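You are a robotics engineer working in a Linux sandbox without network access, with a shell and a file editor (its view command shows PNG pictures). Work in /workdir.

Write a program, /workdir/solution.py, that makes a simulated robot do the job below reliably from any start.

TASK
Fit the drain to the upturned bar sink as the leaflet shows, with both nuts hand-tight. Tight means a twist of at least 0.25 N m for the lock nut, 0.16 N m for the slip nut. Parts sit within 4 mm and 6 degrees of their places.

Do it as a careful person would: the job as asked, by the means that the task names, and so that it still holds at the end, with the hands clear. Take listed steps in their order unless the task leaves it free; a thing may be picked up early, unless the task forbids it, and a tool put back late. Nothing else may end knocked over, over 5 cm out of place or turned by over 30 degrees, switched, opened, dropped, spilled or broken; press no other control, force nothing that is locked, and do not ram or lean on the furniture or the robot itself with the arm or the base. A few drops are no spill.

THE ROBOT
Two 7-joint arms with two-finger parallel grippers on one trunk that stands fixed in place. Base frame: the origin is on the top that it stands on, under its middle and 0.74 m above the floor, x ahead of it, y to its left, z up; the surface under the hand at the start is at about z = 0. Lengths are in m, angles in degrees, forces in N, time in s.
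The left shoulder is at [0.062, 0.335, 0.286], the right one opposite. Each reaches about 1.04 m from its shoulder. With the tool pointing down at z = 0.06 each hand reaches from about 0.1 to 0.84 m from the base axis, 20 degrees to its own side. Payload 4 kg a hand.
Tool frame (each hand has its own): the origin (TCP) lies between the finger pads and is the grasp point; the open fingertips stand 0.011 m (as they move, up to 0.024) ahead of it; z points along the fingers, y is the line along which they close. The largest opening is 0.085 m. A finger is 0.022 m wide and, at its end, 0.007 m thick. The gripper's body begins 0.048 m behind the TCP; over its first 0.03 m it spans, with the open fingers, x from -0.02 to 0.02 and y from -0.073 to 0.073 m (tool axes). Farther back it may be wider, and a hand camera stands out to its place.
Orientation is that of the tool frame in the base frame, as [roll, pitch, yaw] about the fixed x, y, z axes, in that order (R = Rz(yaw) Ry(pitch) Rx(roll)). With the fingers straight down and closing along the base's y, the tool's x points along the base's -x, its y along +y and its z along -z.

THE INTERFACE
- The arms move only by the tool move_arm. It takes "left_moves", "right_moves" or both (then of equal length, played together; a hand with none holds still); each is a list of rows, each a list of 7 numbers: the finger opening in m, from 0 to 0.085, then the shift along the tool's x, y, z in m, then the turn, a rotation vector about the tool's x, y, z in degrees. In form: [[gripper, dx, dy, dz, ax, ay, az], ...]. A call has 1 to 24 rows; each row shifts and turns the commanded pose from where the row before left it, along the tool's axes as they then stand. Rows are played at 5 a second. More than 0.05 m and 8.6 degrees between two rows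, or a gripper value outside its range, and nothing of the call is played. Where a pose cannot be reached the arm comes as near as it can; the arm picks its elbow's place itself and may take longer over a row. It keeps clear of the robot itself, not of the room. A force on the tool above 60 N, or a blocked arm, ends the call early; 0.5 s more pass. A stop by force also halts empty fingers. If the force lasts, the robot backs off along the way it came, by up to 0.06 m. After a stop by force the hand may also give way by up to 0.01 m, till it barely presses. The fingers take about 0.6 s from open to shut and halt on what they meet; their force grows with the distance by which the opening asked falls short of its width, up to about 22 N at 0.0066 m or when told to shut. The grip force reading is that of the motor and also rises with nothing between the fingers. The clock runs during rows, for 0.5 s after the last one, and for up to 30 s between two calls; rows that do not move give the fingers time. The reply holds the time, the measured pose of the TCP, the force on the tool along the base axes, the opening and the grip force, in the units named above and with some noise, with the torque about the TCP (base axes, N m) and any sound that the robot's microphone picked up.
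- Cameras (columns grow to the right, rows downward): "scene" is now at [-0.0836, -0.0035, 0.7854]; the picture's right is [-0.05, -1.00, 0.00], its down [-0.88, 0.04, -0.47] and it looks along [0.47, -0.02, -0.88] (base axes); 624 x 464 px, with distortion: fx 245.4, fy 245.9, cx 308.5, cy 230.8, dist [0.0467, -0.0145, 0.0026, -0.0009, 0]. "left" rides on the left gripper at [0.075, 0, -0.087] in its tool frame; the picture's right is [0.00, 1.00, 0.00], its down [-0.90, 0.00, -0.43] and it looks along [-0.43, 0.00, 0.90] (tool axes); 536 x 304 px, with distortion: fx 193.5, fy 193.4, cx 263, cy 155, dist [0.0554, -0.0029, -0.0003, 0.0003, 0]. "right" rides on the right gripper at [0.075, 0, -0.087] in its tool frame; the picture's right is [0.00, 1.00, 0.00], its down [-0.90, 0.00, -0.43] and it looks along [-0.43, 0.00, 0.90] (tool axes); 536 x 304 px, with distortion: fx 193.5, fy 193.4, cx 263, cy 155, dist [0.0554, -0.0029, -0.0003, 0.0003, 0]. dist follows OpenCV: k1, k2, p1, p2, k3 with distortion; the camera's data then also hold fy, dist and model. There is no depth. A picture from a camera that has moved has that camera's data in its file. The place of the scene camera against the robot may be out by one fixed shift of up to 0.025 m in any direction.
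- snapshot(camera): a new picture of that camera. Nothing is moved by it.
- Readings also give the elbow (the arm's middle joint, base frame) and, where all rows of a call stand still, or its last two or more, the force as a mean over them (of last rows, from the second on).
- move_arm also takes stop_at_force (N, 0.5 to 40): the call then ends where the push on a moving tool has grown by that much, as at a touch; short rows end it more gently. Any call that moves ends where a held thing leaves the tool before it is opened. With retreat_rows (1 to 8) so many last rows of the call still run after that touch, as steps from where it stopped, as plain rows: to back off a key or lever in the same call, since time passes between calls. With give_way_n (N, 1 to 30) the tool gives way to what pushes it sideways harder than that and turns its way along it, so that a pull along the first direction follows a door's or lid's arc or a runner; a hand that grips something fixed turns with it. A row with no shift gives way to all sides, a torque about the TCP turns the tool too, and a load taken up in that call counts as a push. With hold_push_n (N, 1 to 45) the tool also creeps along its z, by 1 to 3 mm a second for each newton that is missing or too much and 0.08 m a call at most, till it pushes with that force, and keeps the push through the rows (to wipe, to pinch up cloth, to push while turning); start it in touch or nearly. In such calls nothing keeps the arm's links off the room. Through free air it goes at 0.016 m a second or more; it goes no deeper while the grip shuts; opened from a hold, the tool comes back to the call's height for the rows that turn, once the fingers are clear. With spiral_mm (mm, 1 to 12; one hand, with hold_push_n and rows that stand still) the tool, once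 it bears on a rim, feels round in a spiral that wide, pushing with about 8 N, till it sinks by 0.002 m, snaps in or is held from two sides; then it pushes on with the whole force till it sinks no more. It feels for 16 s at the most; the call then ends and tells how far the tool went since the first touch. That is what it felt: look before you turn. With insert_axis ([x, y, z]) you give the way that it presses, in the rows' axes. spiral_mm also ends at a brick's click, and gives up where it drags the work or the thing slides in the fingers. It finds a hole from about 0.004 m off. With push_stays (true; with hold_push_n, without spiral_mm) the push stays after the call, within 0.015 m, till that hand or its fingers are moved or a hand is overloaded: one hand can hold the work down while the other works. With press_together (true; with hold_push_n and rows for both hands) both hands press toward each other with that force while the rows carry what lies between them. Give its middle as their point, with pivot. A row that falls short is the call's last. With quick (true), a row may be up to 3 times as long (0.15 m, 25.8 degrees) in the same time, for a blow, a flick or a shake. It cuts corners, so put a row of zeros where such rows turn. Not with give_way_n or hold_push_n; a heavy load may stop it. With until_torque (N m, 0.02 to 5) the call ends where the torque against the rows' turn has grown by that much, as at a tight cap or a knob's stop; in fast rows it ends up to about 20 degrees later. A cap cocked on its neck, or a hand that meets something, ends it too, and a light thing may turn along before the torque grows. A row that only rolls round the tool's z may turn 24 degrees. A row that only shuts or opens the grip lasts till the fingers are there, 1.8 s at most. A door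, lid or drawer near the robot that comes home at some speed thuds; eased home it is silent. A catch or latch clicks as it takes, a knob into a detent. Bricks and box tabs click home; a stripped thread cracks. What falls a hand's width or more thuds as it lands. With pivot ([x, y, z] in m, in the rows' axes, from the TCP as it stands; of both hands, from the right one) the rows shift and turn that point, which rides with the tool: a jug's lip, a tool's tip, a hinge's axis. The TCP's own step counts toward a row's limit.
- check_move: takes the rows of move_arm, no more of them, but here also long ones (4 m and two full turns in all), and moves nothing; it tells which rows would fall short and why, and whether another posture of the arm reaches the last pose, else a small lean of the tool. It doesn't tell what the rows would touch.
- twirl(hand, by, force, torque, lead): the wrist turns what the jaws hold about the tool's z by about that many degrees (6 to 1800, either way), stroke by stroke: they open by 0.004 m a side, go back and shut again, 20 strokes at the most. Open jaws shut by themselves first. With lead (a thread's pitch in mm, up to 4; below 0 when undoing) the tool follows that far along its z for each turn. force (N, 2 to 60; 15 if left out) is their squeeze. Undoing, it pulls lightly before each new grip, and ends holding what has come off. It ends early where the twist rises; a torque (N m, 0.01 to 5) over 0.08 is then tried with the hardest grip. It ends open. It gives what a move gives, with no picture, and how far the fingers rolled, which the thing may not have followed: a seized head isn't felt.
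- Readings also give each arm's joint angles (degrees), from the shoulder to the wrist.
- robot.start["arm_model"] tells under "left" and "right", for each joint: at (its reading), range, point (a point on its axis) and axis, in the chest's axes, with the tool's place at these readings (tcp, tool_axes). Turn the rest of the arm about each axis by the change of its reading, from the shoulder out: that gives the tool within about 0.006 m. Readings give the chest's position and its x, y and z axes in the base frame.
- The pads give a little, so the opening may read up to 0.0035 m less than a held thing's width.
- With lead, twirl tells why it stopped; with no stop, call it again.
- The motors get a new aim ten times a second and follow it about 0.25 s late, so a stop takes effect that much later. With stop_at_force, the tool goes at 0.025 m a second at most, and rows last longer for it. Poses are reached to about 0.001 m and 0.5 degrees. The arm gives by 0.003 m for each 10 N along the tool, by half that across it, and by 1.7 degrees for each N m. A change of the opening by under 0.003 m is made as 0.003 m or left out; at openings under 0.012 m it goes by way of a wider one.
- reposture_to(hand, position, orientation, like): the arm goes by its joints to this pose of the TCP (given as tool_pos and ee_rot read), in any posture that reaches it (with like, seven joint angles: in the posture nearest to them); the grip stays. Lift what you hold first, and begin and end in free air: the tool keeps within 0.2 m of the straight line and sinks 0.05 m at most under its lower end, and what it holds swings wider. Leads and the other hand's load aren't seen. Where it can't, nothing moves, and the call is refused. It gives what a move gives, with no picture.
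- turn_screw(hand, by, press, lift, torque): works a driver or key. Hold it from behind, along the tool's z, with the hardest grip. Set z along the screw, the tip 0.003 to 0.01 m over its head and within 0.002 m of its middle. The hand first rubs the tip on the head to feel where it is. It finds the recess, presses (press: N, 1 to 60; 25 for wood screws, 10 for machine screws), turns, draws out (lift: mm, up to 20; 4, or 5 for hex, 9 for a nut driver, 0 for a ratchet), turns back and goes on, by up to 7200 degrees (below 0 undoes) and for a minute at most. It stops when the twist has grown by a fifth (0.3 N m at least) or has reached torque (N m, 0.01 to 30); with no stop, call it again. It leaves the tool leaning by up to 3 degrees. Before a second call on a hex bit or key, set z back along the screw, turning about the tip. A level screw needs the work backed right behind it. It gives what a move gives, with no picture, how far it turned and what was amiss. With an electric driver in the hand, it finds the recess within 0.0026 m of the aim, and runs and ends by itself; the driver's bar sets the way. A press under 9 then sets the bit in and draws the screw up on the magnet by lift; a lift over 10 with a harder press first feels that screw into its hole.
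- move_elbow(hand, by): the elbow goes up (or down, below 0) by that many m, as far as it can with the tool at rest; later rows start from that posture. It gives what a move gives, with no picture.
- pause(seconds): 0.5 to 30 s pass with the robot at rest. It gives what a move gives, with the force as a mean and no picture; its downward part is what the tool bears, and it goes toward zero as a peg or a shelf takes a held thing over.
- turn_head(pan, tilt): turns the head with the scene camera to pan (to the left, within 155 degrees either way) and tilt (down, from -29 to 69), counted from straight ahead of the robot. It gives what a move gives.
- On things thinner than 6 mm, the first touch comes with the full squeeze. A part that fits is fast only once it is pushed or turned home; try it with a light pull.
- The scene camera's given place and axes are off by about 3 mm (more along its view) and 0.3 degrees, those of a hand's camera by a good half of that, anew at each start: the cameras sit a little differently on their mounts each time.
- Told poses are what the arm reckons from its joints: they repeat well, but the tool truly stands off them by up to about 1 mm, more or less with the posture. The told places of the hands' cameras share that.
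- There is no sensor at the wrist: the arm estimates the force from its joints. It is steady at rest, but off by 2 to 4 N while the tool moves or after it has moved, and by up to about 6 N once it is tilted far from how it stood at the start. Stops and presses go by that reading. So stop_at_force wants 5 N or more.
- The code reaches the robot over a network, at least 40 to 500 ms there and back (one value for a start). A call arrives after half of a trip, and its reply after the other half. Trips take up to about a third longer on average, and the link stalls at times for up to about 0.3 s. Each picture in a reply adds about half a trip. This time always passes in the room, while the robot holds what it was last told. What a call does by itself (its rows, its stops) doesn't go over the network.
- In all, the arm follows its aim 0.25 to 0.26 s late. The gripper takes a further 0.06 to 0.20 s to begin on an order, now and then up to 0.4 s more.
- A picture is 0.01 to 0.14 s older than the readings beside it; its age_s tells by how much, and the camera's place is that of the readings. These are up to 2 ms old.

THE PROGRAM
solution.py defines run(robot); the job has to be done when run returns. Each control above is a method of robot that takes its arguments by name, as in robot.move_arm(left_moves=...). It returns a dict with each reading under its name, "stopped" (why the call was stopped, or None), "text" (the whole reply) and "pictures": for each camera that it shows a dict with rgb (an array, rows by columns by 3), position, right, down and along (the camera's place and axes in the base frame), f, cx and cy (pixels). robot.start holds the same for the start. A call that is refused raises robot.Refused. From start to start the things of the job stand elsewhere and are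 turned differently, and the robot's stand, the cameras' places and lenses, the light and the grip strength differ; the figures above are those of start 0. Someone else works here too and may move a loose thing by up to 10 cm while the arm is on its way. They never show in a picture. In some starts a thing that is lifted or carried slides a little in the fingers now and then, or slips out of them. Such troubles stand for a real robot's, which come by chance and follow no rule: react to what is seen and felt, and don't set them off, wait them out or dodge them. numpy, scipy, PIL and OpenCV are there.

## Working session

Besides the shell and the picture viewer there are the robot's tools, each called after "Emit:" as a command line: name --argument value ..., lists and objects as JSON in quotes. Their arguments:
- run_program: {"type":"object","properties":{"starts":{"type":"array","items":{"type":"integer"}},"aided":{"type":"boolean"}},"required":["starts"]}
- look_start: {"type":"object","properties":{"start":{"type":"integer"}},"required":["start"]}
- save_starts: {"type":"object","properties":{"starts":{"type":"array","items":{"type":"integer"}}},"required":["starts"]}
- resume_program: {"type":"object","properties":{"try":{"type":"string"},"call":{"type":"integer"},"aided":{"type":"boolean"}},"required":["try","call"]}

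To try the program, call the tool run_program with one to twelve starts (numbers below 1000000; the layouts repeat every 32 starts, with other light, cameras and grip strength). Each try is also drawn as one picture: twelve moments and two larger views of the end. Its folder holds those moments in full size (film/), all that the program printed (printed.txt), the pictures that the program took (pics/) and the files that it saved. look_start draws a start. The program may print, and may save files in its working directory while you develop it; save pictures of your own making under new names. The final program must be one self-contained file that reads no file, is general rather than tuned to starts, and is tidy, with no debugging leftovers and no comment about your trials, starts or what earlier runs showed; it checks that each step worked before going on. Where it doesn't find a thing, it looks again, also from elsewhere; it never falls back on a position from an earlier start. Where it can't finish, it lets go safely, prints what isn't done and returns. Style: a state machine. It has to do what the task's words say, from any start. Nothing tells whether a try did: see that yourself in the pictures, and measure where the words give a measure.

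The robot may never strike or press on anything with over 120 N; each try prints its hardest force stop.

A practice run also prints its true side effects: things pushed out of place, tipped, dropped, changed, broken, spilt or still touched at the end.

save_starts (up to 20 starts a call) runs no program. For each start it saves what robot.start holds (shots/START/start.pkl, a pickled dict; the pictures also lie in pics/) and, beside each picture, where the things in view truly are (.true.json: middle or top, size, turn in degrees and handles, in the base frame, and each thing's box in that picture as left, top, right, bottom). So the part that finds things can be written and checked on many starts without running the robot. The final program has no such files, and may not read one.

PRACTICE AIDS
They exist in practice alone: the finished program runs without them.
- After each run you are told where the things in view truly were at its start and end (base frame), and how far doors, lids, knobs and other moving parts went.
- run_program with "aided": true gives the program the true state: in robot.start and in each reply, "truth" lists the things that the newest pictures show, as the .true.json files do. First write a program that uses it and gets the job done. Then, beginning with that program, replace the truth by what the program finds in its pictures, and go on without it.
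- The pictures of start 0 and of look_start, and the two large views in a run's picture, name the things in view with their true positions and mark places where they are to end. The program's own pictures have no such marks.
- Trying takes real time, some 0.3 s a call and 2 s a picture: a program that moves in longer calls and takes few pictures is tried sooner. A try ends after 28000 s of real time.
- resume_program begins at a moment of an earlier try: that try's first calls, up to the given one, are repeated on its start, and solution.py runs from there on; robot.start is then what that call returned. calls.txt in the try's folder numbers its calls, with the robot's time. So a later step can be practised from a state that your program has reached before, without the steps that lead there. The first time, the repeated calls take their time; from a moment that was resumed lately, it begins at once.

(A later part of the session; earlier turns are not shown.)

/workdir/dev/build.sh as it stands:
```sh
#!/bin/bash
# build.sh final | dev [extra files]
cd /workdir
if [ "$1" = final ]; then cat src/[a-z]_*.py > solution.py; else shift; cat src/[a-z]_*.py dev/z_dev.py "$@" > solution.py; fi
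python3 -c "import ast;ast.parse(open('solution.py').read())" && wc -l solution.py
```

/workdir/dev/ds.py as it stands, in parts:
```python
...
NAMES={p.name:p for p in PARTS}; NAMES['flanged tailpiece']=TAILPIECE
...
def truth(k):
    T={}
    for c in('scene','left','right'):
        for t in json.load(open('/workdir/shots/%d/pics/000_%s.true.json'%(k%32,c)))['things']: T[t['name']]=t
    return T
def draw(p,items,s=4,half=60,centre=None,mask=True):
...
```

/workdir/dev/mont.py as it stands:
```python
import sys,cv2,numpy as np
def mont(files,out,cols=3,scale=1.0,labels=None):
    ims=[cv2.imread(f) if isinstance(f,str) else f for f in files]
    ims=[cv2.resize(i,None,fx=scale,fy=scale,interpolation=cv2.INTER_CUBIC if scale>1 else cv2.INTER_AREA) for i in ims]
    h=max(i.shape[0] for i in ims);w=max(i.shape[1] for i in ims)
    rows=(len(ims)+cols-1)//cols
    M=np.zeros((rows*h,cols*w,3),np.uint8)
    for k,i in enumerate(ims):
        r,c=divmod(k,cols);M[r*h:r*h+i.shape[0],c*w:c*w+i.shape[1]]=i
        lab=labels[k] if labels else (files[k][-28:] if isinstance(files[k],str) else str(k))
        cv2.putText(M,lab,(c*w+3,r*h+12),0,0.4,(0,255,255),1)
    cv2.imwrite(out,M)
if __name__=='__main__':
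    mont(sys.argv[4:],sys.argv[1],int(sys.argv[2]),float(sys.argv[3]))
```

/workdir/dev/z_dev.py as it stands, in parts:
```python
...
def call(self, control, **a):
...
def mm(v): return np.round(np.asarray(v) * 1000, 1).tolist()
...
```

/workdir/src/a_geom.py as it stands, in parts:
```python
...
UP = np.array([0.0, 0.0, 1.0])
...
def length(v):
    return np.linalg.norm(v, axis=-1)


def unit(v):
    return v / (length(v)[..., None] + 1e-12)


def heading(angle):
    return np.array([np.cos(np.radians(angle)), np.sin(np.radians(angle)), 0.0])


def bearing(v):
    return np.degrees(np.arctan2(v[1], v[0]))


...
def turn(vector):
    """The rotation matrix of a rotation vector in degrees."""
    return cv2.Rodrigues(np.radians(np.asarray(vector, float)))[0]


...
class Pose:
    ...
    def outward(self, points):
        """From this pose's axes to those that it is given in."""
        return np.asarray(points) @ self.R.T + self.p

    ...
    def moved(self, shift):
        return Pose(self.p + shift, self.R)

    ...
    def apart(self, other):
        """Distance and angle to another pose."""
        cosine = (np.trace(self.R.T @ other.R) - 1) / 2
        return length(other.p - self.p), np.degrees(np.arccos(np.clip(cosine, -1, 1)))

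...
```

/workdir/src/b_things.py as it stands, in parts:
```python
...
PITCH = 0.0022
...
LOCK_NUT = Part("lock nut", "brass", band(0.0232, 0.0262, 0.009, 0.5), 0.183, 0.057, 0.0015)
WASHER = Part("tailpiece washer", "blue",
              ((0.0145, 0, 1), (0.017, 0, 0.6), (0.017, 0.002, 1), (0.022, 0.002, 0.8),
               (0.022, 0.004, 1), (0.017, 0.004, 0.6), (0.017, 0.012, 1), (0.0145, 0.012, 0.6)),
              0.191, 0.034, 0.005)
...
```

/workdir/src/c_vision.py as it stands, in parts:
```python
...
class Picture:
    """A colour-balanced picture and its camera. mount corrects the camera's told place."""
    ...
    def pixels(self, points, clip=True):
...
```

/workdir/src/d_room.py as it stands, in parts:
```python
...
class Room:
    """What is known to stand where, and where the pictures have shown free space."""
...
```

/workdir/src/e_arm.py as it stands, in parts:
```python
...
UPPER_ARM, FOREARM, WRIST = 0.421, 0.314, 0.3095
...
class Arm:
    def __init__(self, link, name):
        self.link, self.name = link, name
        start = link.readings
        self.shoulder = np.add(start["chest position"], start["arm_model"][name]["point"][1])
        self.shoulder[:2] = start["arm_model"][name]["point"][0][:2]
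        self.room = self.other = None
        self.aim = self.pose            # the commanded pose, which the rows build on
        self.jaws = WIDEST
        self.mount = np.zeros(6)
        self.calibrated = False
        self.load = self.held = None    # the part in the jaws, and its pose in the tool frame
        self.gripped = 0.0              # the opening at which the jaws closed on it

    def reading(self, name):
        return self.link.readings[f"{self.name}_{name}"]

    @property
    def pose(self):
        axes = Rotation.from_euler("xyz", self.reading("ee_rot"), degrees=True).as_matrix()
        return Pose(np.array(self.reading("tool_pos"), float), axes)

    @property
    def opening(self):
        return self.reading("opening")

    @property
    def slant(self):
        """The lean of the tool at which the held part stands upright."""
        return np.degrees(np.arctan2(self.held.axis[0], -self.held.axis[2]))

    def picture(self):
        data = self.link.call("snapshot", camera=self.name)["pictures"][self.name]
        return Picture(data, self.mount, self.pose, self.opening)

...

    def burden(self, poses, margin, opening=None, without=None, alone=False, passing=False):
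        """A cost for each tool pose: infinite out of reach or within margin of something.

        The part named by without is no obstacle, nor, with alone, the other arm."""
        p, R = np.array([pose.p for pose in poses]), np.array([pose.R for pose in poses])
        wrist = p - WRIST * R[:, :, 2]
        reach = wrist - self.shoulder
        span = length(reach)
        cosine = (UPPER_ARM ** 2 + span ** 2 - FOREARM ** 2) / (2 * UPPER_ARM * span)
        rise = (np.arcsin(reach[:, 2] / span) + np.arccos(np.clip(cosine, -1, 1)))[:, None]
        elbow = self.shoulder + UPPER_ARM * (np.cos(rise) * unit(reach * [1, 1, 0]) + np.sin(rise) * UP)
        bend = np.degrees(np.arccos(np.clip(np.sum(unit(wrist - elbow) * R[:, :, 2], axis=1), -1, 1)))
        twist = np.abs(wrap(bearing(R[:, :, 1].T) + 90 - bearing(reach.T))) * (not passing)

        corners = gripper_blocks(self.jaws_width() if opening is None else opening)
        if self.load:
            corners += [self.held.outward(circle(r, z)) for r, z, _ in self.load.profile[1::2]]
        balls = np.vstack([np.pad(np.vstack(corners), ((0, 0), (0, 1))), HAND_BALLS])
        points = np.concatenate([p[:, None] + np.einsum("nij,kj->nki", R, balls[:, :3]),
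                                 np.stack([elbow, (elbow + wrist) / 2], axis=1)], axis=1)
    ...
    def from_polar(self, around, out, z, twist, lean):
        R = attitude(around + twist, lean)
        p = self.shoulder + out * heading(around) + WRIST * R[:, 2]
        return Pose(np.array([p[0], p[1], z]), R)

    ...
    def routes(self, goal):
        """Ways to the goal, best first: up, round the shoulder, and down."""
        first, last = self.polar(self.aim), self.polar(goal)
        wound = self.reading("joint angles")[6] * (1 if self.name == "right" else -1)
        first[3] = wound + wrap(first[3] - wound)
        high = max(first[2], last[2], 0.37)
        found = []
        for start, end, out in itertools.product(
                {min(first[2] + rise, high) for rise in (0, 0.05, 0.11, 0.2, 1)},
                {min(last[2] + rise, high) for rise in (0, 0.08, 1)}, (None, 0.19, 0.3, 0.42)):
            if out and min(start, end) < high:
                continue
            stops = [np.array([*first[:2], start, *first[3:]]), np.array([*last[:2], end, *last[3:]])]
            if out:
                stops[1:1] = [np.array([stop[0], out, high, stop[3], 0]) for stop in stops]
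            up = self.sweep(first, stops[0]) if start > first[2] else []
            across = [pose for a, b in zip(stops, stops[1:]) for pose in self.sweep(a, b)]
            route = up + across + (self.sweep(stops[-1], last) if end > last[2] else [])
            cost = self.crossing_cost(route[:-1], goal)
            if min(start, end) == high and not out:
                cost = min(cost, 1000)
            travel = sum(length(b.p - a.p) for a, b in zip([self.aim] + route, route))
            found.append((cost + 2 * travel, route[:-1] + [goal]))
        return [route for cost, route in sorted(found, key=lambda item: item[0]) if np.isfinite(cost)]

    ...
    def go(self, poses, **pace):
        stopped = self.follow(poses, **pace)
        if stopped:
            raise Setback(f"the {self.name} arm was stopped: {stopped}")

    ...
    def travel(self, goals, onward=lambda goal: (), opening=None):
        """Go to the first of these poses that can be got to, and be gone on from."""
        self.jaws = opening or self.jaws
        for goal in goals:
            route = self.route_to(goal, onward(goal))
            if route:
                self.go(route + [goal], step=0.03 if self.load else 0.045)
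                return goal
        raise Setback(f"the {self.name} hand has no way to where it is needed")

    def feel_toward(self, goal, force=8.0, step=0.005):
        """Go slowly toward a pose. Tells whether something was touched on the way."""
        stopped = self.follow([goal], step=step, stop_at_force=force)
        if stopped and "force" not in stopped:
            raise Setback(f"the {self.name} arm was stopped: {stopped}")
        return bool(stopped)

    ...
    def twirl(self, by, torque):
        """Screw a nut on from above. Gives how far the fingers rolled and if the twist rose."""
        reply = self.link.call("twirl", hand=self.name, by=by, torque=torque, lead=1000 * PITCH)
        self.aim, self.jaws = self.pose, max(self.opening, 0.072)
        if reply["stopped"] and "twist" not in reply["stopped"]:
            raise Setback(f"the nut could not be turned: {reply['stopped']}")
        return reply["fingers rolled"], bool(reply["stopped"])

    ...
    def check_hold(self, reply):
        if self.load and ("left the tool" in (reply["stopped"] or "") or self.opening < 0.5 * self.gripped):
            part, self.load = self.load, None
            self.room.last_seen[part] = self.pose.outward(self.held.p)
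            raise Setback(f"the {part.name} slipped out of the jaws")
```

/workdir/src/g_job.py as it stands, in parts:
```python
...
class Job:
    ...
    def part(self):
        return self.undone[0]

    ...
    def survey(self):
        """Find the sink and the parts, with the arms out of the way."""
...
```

```bash
cd /workdir && grep -v "sight.* None" runs/020_start1/printed.txt | cut -c1-170 | awk '/call 148/{f=1} f' | head -130
```

```text
== find [lock nut] call 148 t=326
    150 right travel [ 0.587 -0.299  0.175] yaw 15 lean 0 q [2, 36, -2, 81, 1, 63, 11]
    151 sight lock nut at [537.8, -288.2, 18.0] tilt 0 err [9.8, 0.8, 17.5] (true tilt 0)
== pick [lock nut] call 151 t=328
    153 right travel [ 0.538 -0.288  0.114] yaw 15 lean -0 q [4, 35, -2, 96, 1, 49, 9]
    157 right feel_toward False left [-1.2, 0.7, 1.2] F [0.6, 0.2, -0.3]
Setback: the jaws did not close on the lock nut.
== recover [lock nut] call 160 t=356
== find [lock nut] call 161 t=358
    163 right travel [ 0.584 -0.274  0.175] yaw 15 lean 0 q [5, 36, -2, 81, 1, 63, 8]
    164 sight lock nut at [529.0, -288.7, 0.0] tilt 0 err [1.0, 0.3, -0.5] (true tilt 0)
== pick [lock nut] call 164 t=360
    166 right travel [ 0.529 -0.289  0.096] yaw 15 lean -0 q [5, 36, 0, 99, 0, 45, 10]
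    169 right feel_toward False left [0.0, 0.4, 0.4] F [1.2, 0.5, 0.8]
    171 right grasp opening 0.0571 force 36.5 held [-0.0, 0.0, 21.2] slant 4
== place [lock nut] call 172 t=389
    175 right travel [ 0.359 -0.031  0.246] yaw 15 lean 4 q [41, 17, -7, 98, 5, 61, -34]
    176 fit_held slide [-2.5, -0.0, 5.4] 1.8  at [358.2, -31.5, 218.3] tilt 2 err [-0.7, -0.5, -2.2] (true tilt 4)
    176 locate_sink True [360.1, -30.3] yaw 90.1 err [0.1, -0.3]
    179 fit_held slide [1.9, 0.0, -2.8] 2.2  at [361.6, -29.9, 228.6] tilt 2 err [0.5, 0.1, 1.1] (true tilt 6)
    179 locate_sink True [359.8, -30.6] yaw 90.1 err [-0.2, -0.6]
    182 fit_held slide [-4.4, -0.0, 5.9] 5.2  at [355.7, -32.1, 218.6] tilt 5 err [-3.0, -1.0, -4.9] (true tilt 4)
    182 locate_sink True [360.2, -30.4] yaw 90.1 err [0.2, -0.4]
    184 fit_held slide [5.1, 0.0, -7.0] 6.1  at [363.9, -29.9, 232.6] tilt 6 err [1.4, -0.1, 2.1] (true tilt 9)
    184 locate_sink True [359.8, -30.4] yaw 90.1 err [-0.2, -0.4]
    187 fit_held slide [-2.4, -0.0, 3.4] 3.0  at [357.6, -30.8, 222.2] tilt 3 err [-1.2, -0.7, -1.3] (true tilt 3)
    187 locate_sink True [360.0, -30.5] yaw 90.1 err [0.0, -0.5]
    189 fit_held slide [3.9, 0.0, -5.0] 4.2  at [363.8, -29.3, 210.9] tilt 5 err [2.5, 0.6, 4.4] (true tilt 6)
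    189 locate_sink True [360.1, -30.3] yaw 90.1 err [0.1, -0.3]
    191 fit_held slide [-0.5, 0.0, 0.4] 0.6  at [360.1, -29.8, 204.7] tilt 0 err [2.1, 0.2, 3.2] (true tilt 2)
    191 locate_sink True [360.1, -30.4] yaw 90.1 err [0.1, -0.4]
     >> 196 move_arm ['stopped in row 8 (right hand): the force on the tool changed by as much as was asked; the commanded pose now l']
    196 right feel_toward True left [-0.5, -0.8, -6.9] F [1.3, 0.5, 1.4] foot 0.1859
== check [lock nut] call 198 t=426
    200 right travel [ 0.401 -0.019  0.288] yaw 15 lean -12 q [34, 30, -7, 71, -2, 90, -26]
    201 locate_sink True [359.0, -30.4] yaw 90.0 err [-0.0, -0.4]
    201 fit_seated lock nut 179.0 true [0.359, -0.03, 0.187] [0.183, 0.192] tilt 0
== tighten_lock_nut [lock nut] call 201 t=428
    203 right travel [ 0.359 -0.03   0.241] yaw 45 lean 0 q [34, 20, -14, 95, 5, 66, -4]
    204 locate_sink True [359.0, -30.6] yaw 90.1 err [-0.0, -0.6]
    206 right feel_toward False left [0.5, 0.2, -0.4] F [0.4, 1.3, 0.7]
     >> 207 twirl ['fingers rolled: 360.0', 'strokes: 3']
    208 locate_sink True [359.6, -31.0] yaw 90.1 err [0.6, -1.0]
    212 right feel_toward False left [-0.2, -0.0, -0.2] F [0.6, 0.0, -1.2]
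     >> 213 twirl ['fingers rolled: 360.0', 'strokes: 3']
    214 locate_sink True [359.8, -31.1] yaw 90.1 err [0.8, -1.1]
    218 right feel_toward False left [0.1, -0.4, 0.4] F [2.3, 0.3, -0.5]
     >> 219 twirl ['fingers rolled: 360.0', 'strokes: 3']
    220 locate_sink True [359.5, -30.7] yaw 90.1 err [0.5, -0.7]
     >> 221 move_arm ['right hand out of reach, approached as far as the arm can: row 14 (row 14: joint 6, 7 at its end (1 is at the ']
Setback: the right arm was stopped: the arm fell short.
== recover [lock nut] call 221 t=538
     >> 222 move_arm ['right hand out of reach, approached as far as the arm can: row 2 (row 2: joint 6, 7 at its end (1 is at the sh']
Setback: the right arm was stopped: the arm fell short.
== recover [lock nut] call 222 t=540
== check [lock nut] call 223 t=541
    226 right travel [ 0.307 -0.001  0.279] yaw 150 lean -22 q [102, 20, 46, 97, 8, 68, 88]
    227 locate_sink True [359.3, -31.2] yaw 90.1 err [0.3, -1.2]
    227 fit_seated lock nut 177.6 true [0.359, -0.03, 0.181] [0.176, 0.185] tilt 0
== tighten_lock_nut [lock nut] call 227 t=553
    229 right travel [ 0.359 -0.031  0.24 ] yaw 45 lean 0 q [89, 30, 67, 98, -28, 72, 29]
    230 locate_sink True [358.7, -30.3] yaw 90.1 err [-0.3, -0.3]
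    233 right feel_toward False left [-0.9, -0.4, -0.3] F [1.7, -1.1, -0.7]
     >> 234 twirl ['fingers rolled: 360.0', 'strokes: 3']
    235 locate_sink True [359.3, -30.6] yaw 90.1 err [0.3, -0.6]
     >> 236 move_arm ['right hand out of reach, approached as far as the arm can: row 14 (row 14: joint 6, 7 at its end (1 is at the ']
Setback: the right arm was stopped: the arm fell short.
== recover [lock nut] call 236 t=592
     >> 237 move_arm ['right hand out of reach, approached as far as the arm can: row 2 (row 2: joint 6, 7 at its end (1 is at the sh']
== check [lock nut] call 237 t=593
     >> check rt: row 1, 2 (row 1: joint 6, 7 at its end (1 is at the shoulder); short by 0.009 m and 0.0 degrees; another posture of the arm reaches the last pose)
     >> check  row 1, 2, 3 (row 1: joint 6, 7 at its end (1 is at the shoulder); short by 0.025 m and 0.0 degrees; another posture of the arm reaches the last pose)
    242 right travel [ 0.307 -0.     0.279] yaw 150 lean -22 q [103, 20, 46, 97, 8, 68, 88]
    243 locate_sink True [359.3, -31.0] yaw 90.1 err [0.3, -1.0]
    243 fit_seated lock nut 174.8 true [0.359, -0.03, 0.178] [0.174, 0.183] tilt 0
== tighten_lock_nut [lock nut] call 243 t=606
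    245 right travel [ 0.359 -0.031  0.238] yaw 45 lean 0 q [89, 30, 67, 98, -29, 72, 29]
    246 locate_sink True [358.6, -30.1] yaw 90.1 err [-0.4, -0.1]
    248 right feel_toward False left [0.1, 0.0, 0.7] F [2.4, 0.3, 0.1]
     >> 249 twirl ['fingers rolled: 27.0', 'strokes: 2', 'stopped: the twist at the wrist rose to the torque asked for']
== confirm [lock nut] call 250 t=632
    252 right travel [0.37  0.011 0.288] yaw 75 lean -12 q [78, 35, 51, 72, -18, 93, 44]
    253 locate_sink True [358.7, -30.5] yaw 89.9 err [-0.3, -0.5]
    253 fit_seated lock nut 174.1 true [0.359, -0.03, 0.178] [0.174, 0.183] tilt 0
== find [tailpiece washer] call 253 t=635
    255 right travel [ 0.251 -0.453  0.175] yaw 15 lean 0 q [50, -6, 80, 136, 8, 45, 40]
    256 sight tailpiece washer at [202.5, -463.7, 0.0] tilt 0 err [0.5, 0.3, 0.0] (true tilt 0)
== pick [tailpiece washer] call 256 t=641
    258 right travel [ 0.212 -0.497  0.099] yaw -75 lean -24 q [-11, 45, 70, 126, -40, 71, 34]
    259 sight tailpiece washer at [203.2, -464.2, 0.0] tilt 0 err [1.2, -0.2, 0.0] (true tilt 0)
    262 right feel_toward False left [-0.4, 0.6, -0.6] F [3.1, 1.3, -0.5]
Setback: the jaws did not close on the tailpiece washer.
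== recover [tailpiece washer] call 264 t=667
== find [tailpiece washer] call 265 t=669
    267 right travel [ 0.216 -0.512  0.175] yaw -75 lean 0 q [26, 29, 104, 134, -33, 58, 24]
    268 sight tailpiece washer at [236.0, -383.8, 0.0] tilt 0 err [1.0, 0.2, 0.0] (true tilt 0)
== pick [tailpiece washer] call 268 t=671
    270 right travel [-0.005 -0.571  0.38 ] yaw -105 lean 0 q [12, 16, 139, 102, -10, 90, 23]
     >> check  row 14, 15, 16, 17, 18 (row 14: the arm would meet the other arm; short by 0.104 m and 8.0 degrees; another posture of the arm reaches the last pose)
     >> 274 move_arm ['left hand out of reach, approached as far as the arm can: row 10 (row 10: joint 1 at its end (1 is at the shou']
Setback: the left arm was stopped: the arm fell short.
== recover [tailpiece washer] call 274 t=687
== find [tailpiece washer] call 274 t=687
     >> check , 3, 4, 5, 6, 7 (row 1: joint 1 at its end (1 is at the shoulder); short by 0.066 m and 4.0 degrees; another posture of the arm reaches the last pose)
     >> check , 5, 6, 7, 8, 9 (row 3: joint 1 at its end (1 is at the shoulder); short by 0.069 m and 4.0 degrees; another posture of the arm reaches the last pose)
     >> check  6, 7, 8, 9, 10 (row 2: joint 1 at its end (1 is at the shoulder); short by 0.036 m and 0.0 degrees; another posture of the arm reaches the last pose)
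     >> check , 3, 4, 5, 6, 7 (row 1: joint 1 at its end (1 is at the shoulder); short by 0.064 m and 6.0 degrees; another posture of the arm reaches the last pose)
     >> check , 5, 6, 7, 8, 9 (row 3: joint 1 at its end (1 is at the shoulder); short by 0.066 m and 6.0 degrees; another posture of the arm reaches the last pose)
     >> check  6, 7, 8, 9, 10 (row 1: joint 1 at its end (1 is at the shoulder); short by 0.065 m and 6.0 degrees; another posture of the arm reaches the last pose)
     >> check  2, 3, 4, 5, 6 (row 1: joint 1 at its end (1 is at the shoulder); short by 0.072 m and 10.0 degrees; another posture of the arm reaches the last pose)
     >> check  4, 5, 6, 7, 8 (row 3: joint 1 at its end (1 is at the shoulder); short by 0.075 m and 10.0 degrees; another posture of the arm reaches the last pose)
     >> check  5, 6, 7, 8, 9 (row 1: joint 1 at its end (1 is at the shoulder); short by 0.074 m and 10.0 degrees; another posture of the arm reaches the last pose)
     >> check  1, 2, 3, 4, 5 (row 1: joint 1 at its end (1 is at the shoulder); short by 0.086 m and 14.0 degrees; another posture of the arm reaches the last pose)
     >> check  3, 4, 5, 6, 7 (row 3: joint 1 at its end (1 is at the shoulder); short by 0.089 m and 14.0 degrees; another posture of the arm reaches the last pose)
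     >> check  4, 5, 6, 7, 8 (row 1: joint 1 at its end (1 is at the shoulder); short by 0.088 m and 14.0 degrees; another posture of the arm reaches the last pose)
     >> check  1, 2, 3, 4, 5 (row 1: joint 1 at its end (1 is at the shoulder); short by 0.087 m and 18.0 degrees; another posture of the arm reaches the last pose)
     >> check w 3, 4, 5, 6, 7 (row 3: joint 1 at its end (1 is at the shoulder); short by 0.09 m and 18.0 degrees; another posture of the arm reaches the last pose)
     >> check  4, 5, 6, 7, 8 (row 1: joint 1 at its end (1 is at the shoulder); short by 0.089 m and 18.0 degrees; another posture of the arm reaches the last pose)
     >> check  1, 2, 3, 4, 5 (row 1: joint 1 at its end (1 is at the shoulder); short by 0.091 m and 21.0 degrees; another posture of the arm reaches the last pose)
     >> check  3, 4, 5, 6, 7 (row 3: joint 1 at its end (1 is at the shoulder); short by 0.094 m and 21.0 degrees; another posture of the arm reaches the last pose)
     >> check , 4, 5, 6, 7, 8 (row 2: joint 1 at its end (1 is at the shoulder); short by 0.036 m and 0.0 degrees; another posture of the arm reaches the last pose)
     >> check  row 3, 4, 5, 6 (row 3: joint 1 at its end (1 is at the shoulder); short by 0.033 m and 0.0 degrees; another posture of the arm reaches the last pose)
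     >> check , 3, 4, 5, 6, 7 (row 2: joint 1 at its end (1 is at the shoulder); short by 0.012 m and 0.0 degrees; another posture of the arm reaches the last pose)
     >> check  row 1, 2, 3, 4 (row 1: joint 1 at its end (1 is at the shoulder); short by 0.035 m and 0.0 degrees; another posture of the arm reaches the last pose)
     >> check w 2, 3, 4, 5, 6 (row 2: joint 1 at its end (1 is at the shoulder); short by 0.011 m and 0.0 degrees; another posture of the arm reaches the last pose)
     >> check , 3, 4, 5, 6, 7 (row 2: joint 1 at its end (1 is at the shoulder); short by 0.012 m and 0.0 degrees; another posture of the arm reaches the last pose)
     >> check w 2, 3, 4, 5, 6 (row 2: joint 1 at its end (1 is at the shoulder); short by 0.012 m and 0.0 degrees; another posture of the arm reaches the last pose)
     >> check w 2, 3, 4, 5, 6 (row 2: joint 1 at its end (1 is at the shoulder); short by 0.011 m and 0.0 degrees; another posture of the arm reaches the last pose)
     >> check , 3, 4, 5, 6, 7 (row 2: joint 1 at its end (1 is at the shoulder); short by 0.012 m and 0.0 degrees; another posture of the arm reaches the last pose)
    303 left travel [0.145 0.477 0.38 ] yaw 60 lean 0 q [51, -48, 32, 109, 25, 112, -78]
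```

```bash
cd /workdir && cat >> dev/ds.py <<'E'
import pickle
def load(run):
    out=[]
    with open(glob.glob('/workdir/runs/%s*/log.pkl'%run)[0],'rb') as f:
        while True:
            try: out.append(pickle.load(f))
            except EOFError: return out
def rpic(r):
    d=dict(r['data']); d['rgb']=cv2.imdecode(r['png'],1)
    p=Picture(d,r['mount'],None if r['hand'] is None else Pose(*r['hand']),r['opening']); p.bgr=d['rgb'][:,:,::-1].copy(); p.truth=r['truth']; p.n=r['n']
    return p
def rroom(r):
    room=Room([np.array([.06,.33,.286]),np.array([.06,-.33,.286])],0); room.sink=Pose(*r['sink']); room.fitted={NAMES[k]:v for k,v in r['fitted'].items()}
    room.bounds=np.array([[1,0,-2.]]); return room
def tpose(r,part):
    t=r['truth'].get(part.name)
    return t and Pose(np.array(t['centre'])-part.height/2*UP,np.eye(3))
def crop(p,point,half=50,s=4):
    return draw(p,[],s,half,p.pixels(np.array(point)),False)
E
cat > dev/t.py <<'E'
import sys;sys.path.insert(0,'dev')
from ds import *
L={r['n']:r for r in load('020')}
ims=[];lab=[]
for n in (123,126,166,176,191,201,204,253,259):
    r=L.get(n) or L[n+1]; p=rpic(r); part=LOCK_NUT if n<255 else WASHER; T=tpose(r,part)
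    ims.append(crop(p,T.p,55,4)); lab.append(str(r['n']))
mont(ims,'dev/m.png',3,1,lab); print(L[176]['truth']['lock nut'])
E
python3 dev/t.py
```

```text
{'name': 'lock nut', 'centre': [0.359, -0.031, 0.225], 'size': [0.058, 0.058, 0.009], 'yaw': -65.0, 'tilt': 4, 'foot_top_z': [0.218, 0.231]}
```

View /workdir/dev/m.png

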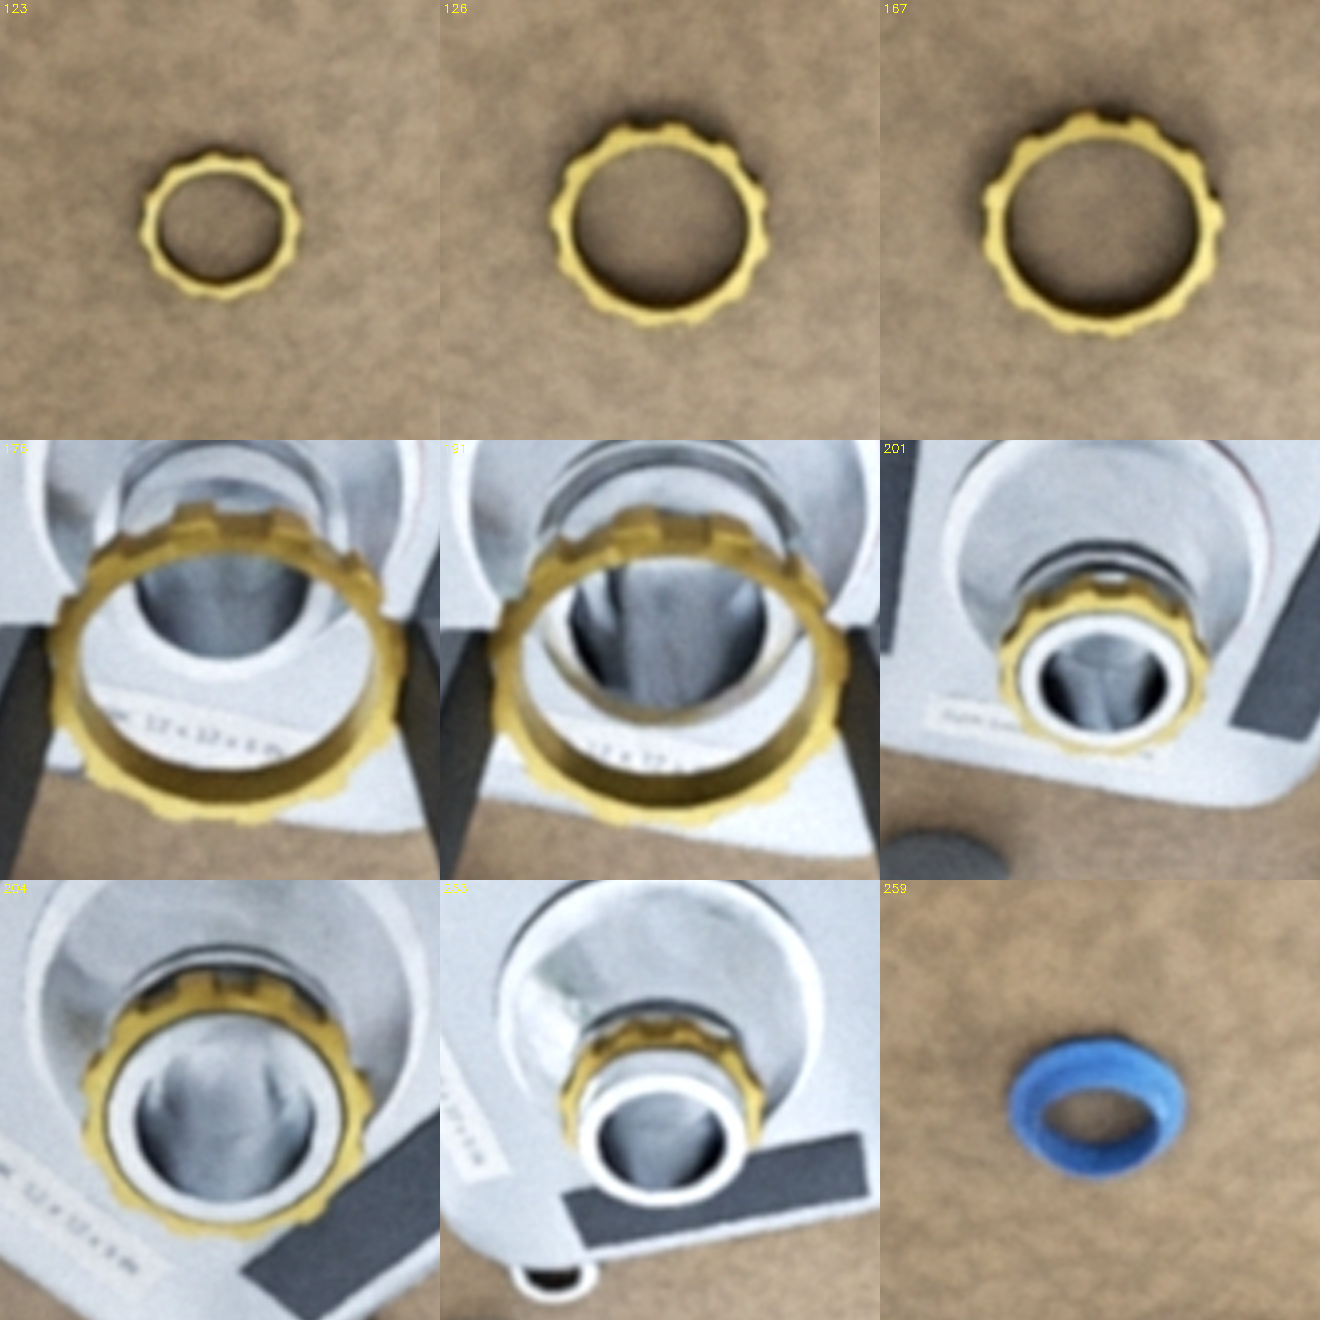

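```bash
cd /workdir && cat > dev/x1.py <<'E'
def dev_main(job):
    job.survey()
    arm=job.arms[1]
    def q(tag): print(tag, np.round(arm.reading('joint angles')).tolist(), mm(arm.pose.p-arm.aim.p), np.round(arm.pose.apart(arm.aim)[1],1), arm.reading('elbow'), job.link.readings['clock'])
    def rep(like):
        try: job.link.call('reposture_to',hand=arm.name,position=[float(v) for v in arm.aim.p],orientation=[float(v) for v in Rotation.from_matrix(arm.aim.R).as_euler('xyz',degrees=True)],like=[float(v) for v in like])
        except Setback as e: print(e)
        q('rep %s'%np.round(like))
    q('park'); j=np.array(arm.reading('joint angles'))
    rep([-90,j[1],0,j[3],0,j[5],0])
    rep([-90,j[1],0,j[3],0,j[5],0])
    arm.travel([arm.from_polar(0,0.35,0.36,0,0)]); q('out'); j=np.array(arm.reading('joint angles'))
    rep(j+[60,0,60,0,0,0,0]); rep(j+[90,0,90,0,0,0,0]); rep(j+[45,0,45,0,0,0,0]); rep(j)
    arm.go([arm.aim.moved(0.01*UP)]); q('rows after')
    arm.travel([arm.from_polar(0,0.3,0.3,70,-25)]); q('lean'); j=np.array(arm.reading('joint angles'))
    rep([0,j[1],0,j[3],j[4],j[5],j[6]])
    job.link.call('move_elbow',hand=arm.name,by=0.3); q('elbow')
    job.link.call('move_elbow',hand=arm.name,by=-0.05); q('elbow down')
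    job.link.call('move_elbow',hand=arm.name,by=0.3); q('elbow up')
    arm.aim=arm.from_polar(-60,0.2,0.38,0,0); rep([-60,-20,0,105,0,95,0])
    arm.aim=arm.from_polar(30,0.5,0.38,0,0); rep([30,30,0,60,0,90,0])
E
dev/build.sh dev dev/x1.py
```

```text
1677 solution.py
```

Emit:
run_program --starts '[1]' --aided true

```text
start 1: the program ran to its end; ended at 74 s after 25 calls; force stops 0; side effects: none; picture: runs/021_start1/film.png
truly, at the start (base frame, m): rubber gasket middle [0.301, 0.352, 0.02], turned -66.0 degrees; friction ring middle [0.356, 0.228, 0.019], turned -66.0 degrees; lock shell middle [0.411, -0.294, 0.021], turned -179.0 degrees; flanged tailpiece middle [0.147, -0.325, 0.038], turned 84.0 degrees; lock nut middle [0.535, -0.333, 0.005], turned -54.0 degrees; slip nut middle [0.226, -0.254, 0.008], turned 29.0 degrees; bar sink middle [0.36, -0.03, 0.097], turned -90.0 degrees; sink clip carton middle [0.68, -0.51, 0.04], turned -97.0 degrees
truly, at the end (base frame, m): rubber gasket middle [0.301, 0.352, 0.02], turned -66.0 degrees; friction ring middle [0.356, 0.228, 0.019], turned -66.0 degrees; lock shell middle [0.411, -0.294, 0.021], turned -179.0 degrees; tailpiece washer middle [0.202, -0.464, 0.006], turned -105.0 degrees; flanged tailpiece middle [0.147, -0.325, 0.038], turned 84.0 degrees; lock nut middle [0.535, -0.333, 0.005], turned -54.0 degrees; slip nut middle [0.226, -0.254, 0.008], turned 29.0 degrees; bar sink middle [0.36, -0.03, 0.097], turned -90.0 degrees; seal rest middle [0.328, 0.29, 0.009], turned -66.0 degrees
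r gasket] call 0 t=0
    1 locate_sink True [356.2, -32.9] yaw 89.9 err [-3.8, -2.9]
    4 right travel [ 0.06 -0.5   0.38] yaw -90 lean 0 q [-30, -28, 29, 110, 13, 95, -32]
    7 left travel [0.301 0.395 0.38 ] yaw 15 lean 0 q [16, -11, 25, 102, 4, 88, -7]
park [-30.0, -28.0, 29.0, 110.0, 14.0, 95.0, -32.0] [0.8, 0.0, -1.5] 0.3 [-0.11, -0.238, 0.6602] 20.8
rep [-90. -28.   0. 110.   0.  95.   0.] [-86.0, -20.0, 2.0, 109.0, 1.0, 92.0, -1.0] [0.4, -0.1, 0.0] 0.1 [0.046, -0.1859, 0.681] 30.5
rep [-90. -28.   0. 110.   0.  95.   0.] [-84.0, -20.0, 4.0, 109.0, 1.0, 92.0, -2.0] [0.4, 0.1, 0.1] 0.0 [0.039, -0.186, 0.681] 31.9
    12 right travel [ 0.41 -0.33  0.36] yaw 0 lean 0 q [-37, 8, -43, 90, 6, 84, -6]
out [-37.0, 8.0, -43.0, 90.0, 6.0, 84.0, -6.0] [0.0, 0.9, 0.3] 0.1 [0.0989, -0.369, 0.7029] 36.4
rep [23.  8. 17. 90.  6. 84. -6.] [12.0, 5.0, 14.0, 92.0, -1.0, 83.0, 2.0] [0.0, -0.6, -0.1] 0.2 [0.097, -0.3268, 0.7051] 40.2
rep [53.  8. 47. 90.  6. 84. -6.] [38.0, 5.0, 43.0, 92.0, -4.0, 84.0, 5.0] [0.2, -0.3, -0.3] 0.1 [0.0992, -0.3088, 0.7039] 42.6
rep [ 8.  8.  2. 90.  6. 84. -6.] [3.0, 5.0, 4.0, 92.0, -0.0, 84.0, 1.0] [0.2, 0.2, -0.4] 0.1 [0.098, -0.3329, 0.705] 45.7
rep [-37.   8. -43.  90.   6.  84.  -6.] [-35.0, 8.0, -40.0, 90.0, 5.0, 84.0, -5.0] [0.1, 0.0, -0.4] 0.1 [0.0991, -0.3661, 0.7029] 48.8
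rows after [-35.0, 7.0, -40.0, 89.0, 5.0, 85.0, -5.0] [0.0, 0.0, 0.4] 0.2 [0.097, -0.3642, 0.7039] 49.9
    19 right travel [ 0.315 -0.453  0.3  ] yaw 70 lean -25 q [-39, 3, -41, 111, 26, 78, 61]
lean [-39.0, 3.0, -41.0, 111.0, 26.0, 78.0, 61.0] [-0.3, 0.0, 0.2] 0.2 [0.0711, -0.3481, 0.706] 53.5
rep [  0.   3.   0. 111.  26.  78.  61.] [-3.0, 2.0, -3.0, 112.0, 24.0, 76.0, 63.0] [-0.1, 0.0, 0.0] 0.2 [0.0711, -0.3359, 0.706] 56.6
     >> 21 move_elbow ['right hand out of reach, approached as far as the arm can: row 1']
elbow [-3.0, 2.0, -3.0, 112.0, 24.0, 76.0, 63.0] [-0.1, 0.0, 0.0] 0.2 [0.0711, -0.3359, 0.706] 57.8
elbow down [-69.0, 29.0, -97.0, 110.0, 43.0, 97.0, 32.0] [0.0, 0.1, -0.1] 0.2 [0.12, -0.5201, 0.6559] 62.2
     >> 23 move_elbow ['right hand out of reach, approached as far as the arm can: row 1']
elbow up [-65.0, 9.0, -72.0, 110.0, 31.0, 81.0, 54.0] [0.1, 0.0, -0.3] 0.0 [0.0759, -0.3879, 0.7019] 64.4
rep [-60 -20   0 105   0  95   0] [-62.0, -16.0, -1.0, 106.0, -0.0, 90.0, 1.0] [-0.2, 0.0, 0.2] 0.2 [0.0021, -0.2319, 0.6911] 68.7
rep [30 30  0 60  0 90  0] [30.0, 27.0, -0.0, 58.0, 0.0, 95.0, -0.0] [0.5, 0.1, -0.2] 0.3 [0.226, -0.2421, 0.662] 73.8
```

```bash
cd /workdir && python3 - <<'E'
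s=open('src/e_arm.py').read()
s=s.replace('''        self.link, self.name = link, name
''','''        self.link, self.name = link, name
        self.sense = 1 if name == "right" else -1       # of the first and the last joint
''')
s=s.replace('''    @property
    def slant(self):''','''    @property
    def joints(self):
        return np.array(self.reading("joint angles"), float)

    @property
    def slant(self):''')
s=s.replace('''    def burden(self''','''    def elbows(self, wrists):
        """Where the elbow is for each place of the wrist, when it is kept high."""
        reach = wrists - self.shoulder
        span = length(reach)
        cosine = (UPPER_ARM ** 2 + span ** 2 - FOREARM ** 2) / (2 * UPPER_ARM * span)
        rise = (np.arcsin(reach[..., 2] / span) + np.arccos(np.clip(cosine, -1, 1)))[..., None]
        return self.shoulder + UPPER_ARM * (np.cos(rise) * unit(reach * [1, 1, 0]) + np.sin(rise) * UP)

    def burden(self''')
s=s.replace('''        reach = wrist - self.shoulder
        span = length(reach)
        cosine = (UPPER_ARM ** 2 + span ** 2 - FOREARM ** 2) / (2 * UPPER_ARM * span)
        rise = (np.arcsin(reach[:, 2] / span) + np.arccos(np.clip(cosine, -1, 1)))[:, None]
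        elbow = self.shoulder + UPPER_ARM * (np.cos(rise) * unit(reach * [1, 1, 0]) + np.sin(rise) * UP)
''','''        reach, elbow = wrist - self.shoulder, self.elbows(wrist)
        span = length(reach)
''')
s=s.replace('''self.reading("joint angles")[6] * (1 if self.name == "right" else -1)''','''self.sense * self.joints[6]''')
s=s.replace('''            if route:
                self.go(route + [goal], step=0.03 if self.load else 0.045)
                return goal
''','''            if route:
                for k in range(0, len(route), 9):
                    self.go(route[k:k + 9], step=0.03 if self.load else 0.045)
                    self.straighten()
                self.go([goal])
                return goal
''')
s=s.replace('''    def feel_toward(''','''    def straighten(self):
        """Bring a strayed elbow back up, so that the arm stands as it was planned."""
        wrist = self.aim.outward(-WRIST * UP)
        around, upper = bearing(wrist - self.shoulder), self.elbows(wrist) - self.shoulder
        regular = [self.sense * around, np.degrees(np.arctan2(upper @ heading(around), upper[2])), 0]
        for _ in range(int((abs(self.joints[2]) + 15) // 35)):
            like = self.joints
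            like[:3] += min(1, 35 / (abs(like[2]) + 1)) * (regular - like[:3])
            try:
                reply = self.link.call(
                    "reposture_to", hand=self.name, position=self.aim.p.tolist(), like=like.tolist(),
                    orientation=Rotation.from_matrix(self.aim.R).as_euler("xyz", degrees=True).tolist())
            except Setback:
                return
            if reply["stopped"]:
                self.aim = self.pose
            self.check_hold(reply)

    def feel_toward(''')
s=s.replace('''        reply = self.link.call("twirl", hand=self.name, by=by, torque=torque, lead=1000 * PITCH)
        self.aim, self.jaws = self.pose, max(self.opening, 0.072)
''','''        before = self.joints[6]
        reply = self.link.call("twirl", hand=self.name, by=by, torque=torque, lead=1000 * PITCH)
        self.aim, self.jaws = self.pose, max(self.opening, 0.072)
        wound = self.sense * (self.joints[6] - before)
        self.go([Pose(self.aim.p, self.aim.R @ turn(share * wound * UP)) for share in (0.3, 0.6, 1)])
''')
open('src/e_arm.py','w').write(s)
E
cat > dev/x_truth.py <<'E'
# perception replaced by the truth, to collect pictures
def tpose(picture, part):
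    t = picture.truth.get(part.name)
    if t and t['tilt'] < 10:
        return Pose(np.array([*t['centre'][:2], t['foot_top_z'][0]]), np.eye(3))
_bm = best_match
def best_match(room, picture, part, near=None, reach=0.15, effort=1, shun=()):
    p = tpose(picture, part)
    return (1.0, p) if p else (0.0, None)
def sight(room, picture, part, *a, **k): return tpose(picture, part)
def fit_resting(room, picture, part, guess):
    p = tpose(picture, part); return (1.0, p) if p else (0.0, None)
def fit_held(picture, part, held):
    t = picture.truth.get(part.name)
    if t: print('    held', mm(picture.hand.outward(held.outward(part.height/2*UP)) - t['centre']), t['tilt'])
    return held
def fit_seated(room, picture, part):
    t = picture.truth.get(part.name); print('    seated', t and (t['centre'], t['foot_top_z'], t['tilt']))
    if t and t['tilt'] < 5 and length(np.array(t['centre'][:2]) - room.sink.p[:2]) < 0.004 and t['foot_top_z'][0] < part.seat + 0.003: return t['foot_top_z'][0]
E
dev/build.sh dev dev/x_truth.py
```

```text
1709 solution.py
```

Emit:
run_program --starts '[2,7]' --aided true

```text
start 2: the program ran to its end; ended at 1224 s after 743 calls; force stops 0; side effects: none; picture: runs/022_start2/film.png
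truly, at the start (base frame, m): rubber gasket middle [0.258, 0.357, 0.02], turned -86.0 degrees; friction ring middle [0.268, 0.221, 0.019], turned -86.0 degrees; lock shell middle [0.049, -0.149, 0.021], turned 179.0 degrees; tailpiece washer middle [0.466, -0.374, 0.006], turned -70.0 degrees; flanged tailpiece middle [0.278, -0.488, 0.038], turned 59.0 degrees; lock nut middle [0.446, -0.503, 0.005], turned 171.0 degrees; slip nut middle [0.281, -0.26, 0.008], turned 101.0 degrees; bar sink middle [0.36, -0.03, 0.097], turned -90.0 degrees; sink clip carton middle [0.68, -0.51, 0.04], turned -97.0 degrees
truly, at the end (base frame, m): rubber gasket middle [0.345, -0.014, 0.129], turned -84.0 degrees; friction ring middle [0.346, -0.014, 0.131], turned -92.0 degrees; lock shell middle [0.346, -0.014, 0.153], turned 175.0 degrees; tailpiece washer middle [0.347, -0.015, 0.196], turned -71.0 degrees; flanged tailpiece middle [0.347, -0.015, 0.233], turned 58.0 degrees; lock nut middle [0.346, -0.014, 0.178], turned -134.0 degrees; slip nut middle [0.346, -0.014, 0.193], turned 99.0 degrees; seal rest middle [0.263, 0.289, 0.009], turned -86.0 degrees; drain leaflet middle [0.583, 0.368, 0.133], turned -86.0 degrees
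ut] call 685 t=1142
    689 left travel [0.333 0.036 0.252] yaw -75 lean 45 q [20, 3, -1, 135, -74, 36, 115]
    690 locate_sink True [346.3, -14.1] yaw 88.8 err [0.3, -0.1]
    693 left feel_toward False left [0.6, -0.7, 0.8] F [0.3, 2.6, 0.9]
     >> 697 move_arm ['stopped in row 3 (left hand): the torque grew by the amount asked; the commanded pose is now the measured one']
    697 left stroke 17 True opening 0.0568 M [0.35, -0.33, -0.06] F [0.4, 0.9, 1.7]
    700 locate_sink False [346.3, -14.1] yaw 88.8
Setback: the sink does not show under the hand.
== recover [slip nut] call 700 t=1163
== check [slip nut] call 701 t=1166
    705 left travel [ 0.357 -0.055  0.297] yaw -75 lean -12 q [53, 34, -3, 63, 5, 95, 19]
    706 locate_sink True [345.8, -13.2] yaw 88.5 err [-0.2, 0.8]
    seated ([0.346, -0.014, 0.193], [0.185, 0.2], 0)
== tighten_slip_nut [slip nut] call 706 t=1171
    710 left travel [0.333 0.036 0.252] yaw -75 lean 45 q [21, 3, 1, 135, -74, 37, 115]
    711 locate_sink True [346.5, -14.2] yaw 88.8 err [0.5, -0.2]
    713 left feel_toward False left [0.6, -0.1, -0.4] F [-0.4, 1.9, 0.7]
     >> 717 move_arm ['stopped in row 2 (left hand): the torque grew by the amount asked; the commanded pose is now the measured one']
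    717 left stroke 4 True opening 0.0580 M [0.09, -0.27, -0.59] F [2.6, 0.4, 1.8]
    720 locate_sink False [346.5, -14.2] yaw 88.8
Setback: the sink does not show under the hand.
== recover [slip nut] call 720 t=1189
== check [slip nut] call 721 t=1192
    725 left travel [ 0.358 -0.055  0.297] yaw -75 lean -12 q [54, 34, -1, 63, 5, 95, 20]
    726 locate_sink True [346.2, -13.5] yaw 88.6 err [0.2, 0.5]
    seated ([0.346, -0.014, 0.193], [0.185, 0.2], 0)
== tighten_slip_nut [slip nut] call 726 t=1197
    730 left travel [0.333 0.036 0.252] yaw -75 lean 45 q [23, 3, 3, 135, -75, 37, 116]
    731 locate_sink True [346.3, -14.0] yaw 88.8 err [0.3, 0.0]
    733 left feel_toward False left [-0.1, 0.3, 0.0] F [0.1, 1.4, 0.8]
     >> 736 move_arm ['stopped in row 4 (left hand): the torque grew by the amount asked; the commanded pose is now the measured one']
    736 left stroke 19 True opening 0.0573 M [0.25, -0.19, -0.23] F [1.7, 1.2, 0.8]
    739 locate_sink False [346.3, -14.0] yaw 88.8
Setback: the sink does not show under the hand.
== recover [slip nut] call 739 t=1215
== give_up [slip nut] call 740 t=1218
    743 left travel [0.277 0.455 0.38 ] yaw 30 lean 0 q [-6, -10, 19, 102, 3, 88, -5]
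Not done: the slip nut is not tight.

start 7: the program ran to its end; ended at 1284 s after 701 calls; force stops 0; side effects: none; picture: runs/022_start7/film.png
truly, at the start (base frame, m): rubber gasket middle [0.611, -0.431, 0.02], turned 137.0 degrees; friction ring middle [0.511, -0.339, 0.019], turned 137.0 degrees; lock shell middle [0.302, 0.1, 0.021], turned 107.0 degrees; tailpiece washer middle [-0.087, 0.061, 0.006], turned -74.0 degrees; flanged tailpiece middle [0.078, -0.126, 0.038], turned 55.0 degrees; lock nut middle [0.003, 0.108, 0.005], turned -31.0 degrees; slip nut middle [0.131, -0.016, 0.008], turned 176.0 degrees; bar sink middle [0.29, -0.233, 0.097], turned 135.0 degrees
truly, at the end (base frame, m): rubber gasket middle [0.286, -0.235, 0.129], turned 141.0 degrees; friction ring middle [0.286, -0.235, 0.131], turned 133.0 degrees; lock shell middle [0.286, -0.236, 0.153], turned 105.0 degrees; tailpiece washer middle [0.286, -0.236, 0.196], turned -153.0 degrees; flanged tailpiece middle [0.286, -0.236, 0.233], turned 80.0 degrees; lock nut middle [0.286, -0.236, 0.178], turned -47.0 degrees; slip nut middle [0.286, -0.236, 0.193], turned -176.0 degrees; sink clip carton middle [-0.276, -0.12, 0.04], turned 128.0 degrees
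the sink does not show under the hand.
== recover [slip nut] call 636 t=1165
== check [slip nut] call 637 t=1169
    640 left travel [ 0.329 -0.193  0.288] yaw 45 lean -22 q [45, 38, -13, 61, -14, 78, -98]
    641 locate_sink True [286.2, -235.7] yaw 134.0 err [0.2, -0.7]
    seated ([0.286, -0.235, 0.193], [0.185, 0.2], 0)
== tighten_slip_nut [slip nut] call 641 t=1174
    647 left travel [ 0.237 -0.223  0.252] yaw -15 lean 45 q [94, 33, 0, 89, 53, 61, -108]
    648 locate_sink True [286.4, -235.6] yaw 134.1 err [0.4, -0.6]
    651 left feel_toward False left [0.6, -0.2, -1.0] F [0.3, -0.7, -1.4]
     >> 655 move_arm ['stopped in row 7 (left hand): the torque grew by the amount asked; the commanded pose is now the measured one']
    655 left stroke 40 True opening 0.0571 M [-0.1, 0.02, -0.24] F [3.3, 1.5, -2.3]
    658 locate_sink False [286.4, -235.6] yaw 134.1
Setback: the sink does not show under the hand.
== recover [slip nut] call 658 t=1204
== check [slip nut] call 659 t=1207
    662 left travel [ 0.329 -0.193  0.288] yaw 45 lean -22 q [48, 37, -6, 62, -19, 79, -94]
    663 locate_sink True [286.7, -236.4] yaw 133.8 err [0.7, -0.4]
    seated ([0.286, -0.236, 0.193], [0.185, 0.2], 0)
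== tighten_slip_nut [slip nut] call 663 t=1214
    668 left travel [ 0.238 -0.223  0.252] yaw -15 lean 45 q [89, 33, -8, 89, 56, 63, -109]
    669 locate_sink True [286.9, -236.1] yaw 133.9 err [0.9, -0.1]
    672 left feel_toward False left [0.1, -0.5, 0.6] F [1.3, 0.2, -2.1]
     >> 675 move_arm ['stopped in row 3 (left hand): the torque grew by the amount asked; the commanded pose is now the measured one']
    675 left stroke 17 True opening 0.0571 M [0.07, -0.06, 0.15] F [1.4, -1.3, -1.2]
    678 locate_sink True [286.7, -236.6] yaw 133.9 err [0.7, -0.6]
     >> 681 move_arm ['stopped in row 3 (left hand): the torque grew by the amount asked; the commanded pose is now the measured one']
    681 left stroke 16 True opening 0.0571 M [0.16, -0.02, -0.09] F [2.5, -1.3, -1.7]
== confirm [slip nut] call 683 t=1249
    687 left travel [0.277 0.205 0.38 ] yaw -30 lean 0 q [32, -9, 2, 101, 0, 88, 0]
    692 right travel [ 0.298 -0.278  0.297] yaw -75 lean -12 q [-14, -5, -10, 115, -13, 75, -68]
    693 locate_sink True [286.2, -236.7] yaw 133.7 err [0.2, -0.7]
    seated ([0.286, -0.236, 0.193], [0.185, 0.2], 0)
== finish [] call 693 t=1264
    701 right travel [-0.117 -0.153  0.38 ] yaw 135 lean 0 q [126, -9, -7, 101, -1, 88, 2]
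The drain is fitted and both nuts are tight.
```

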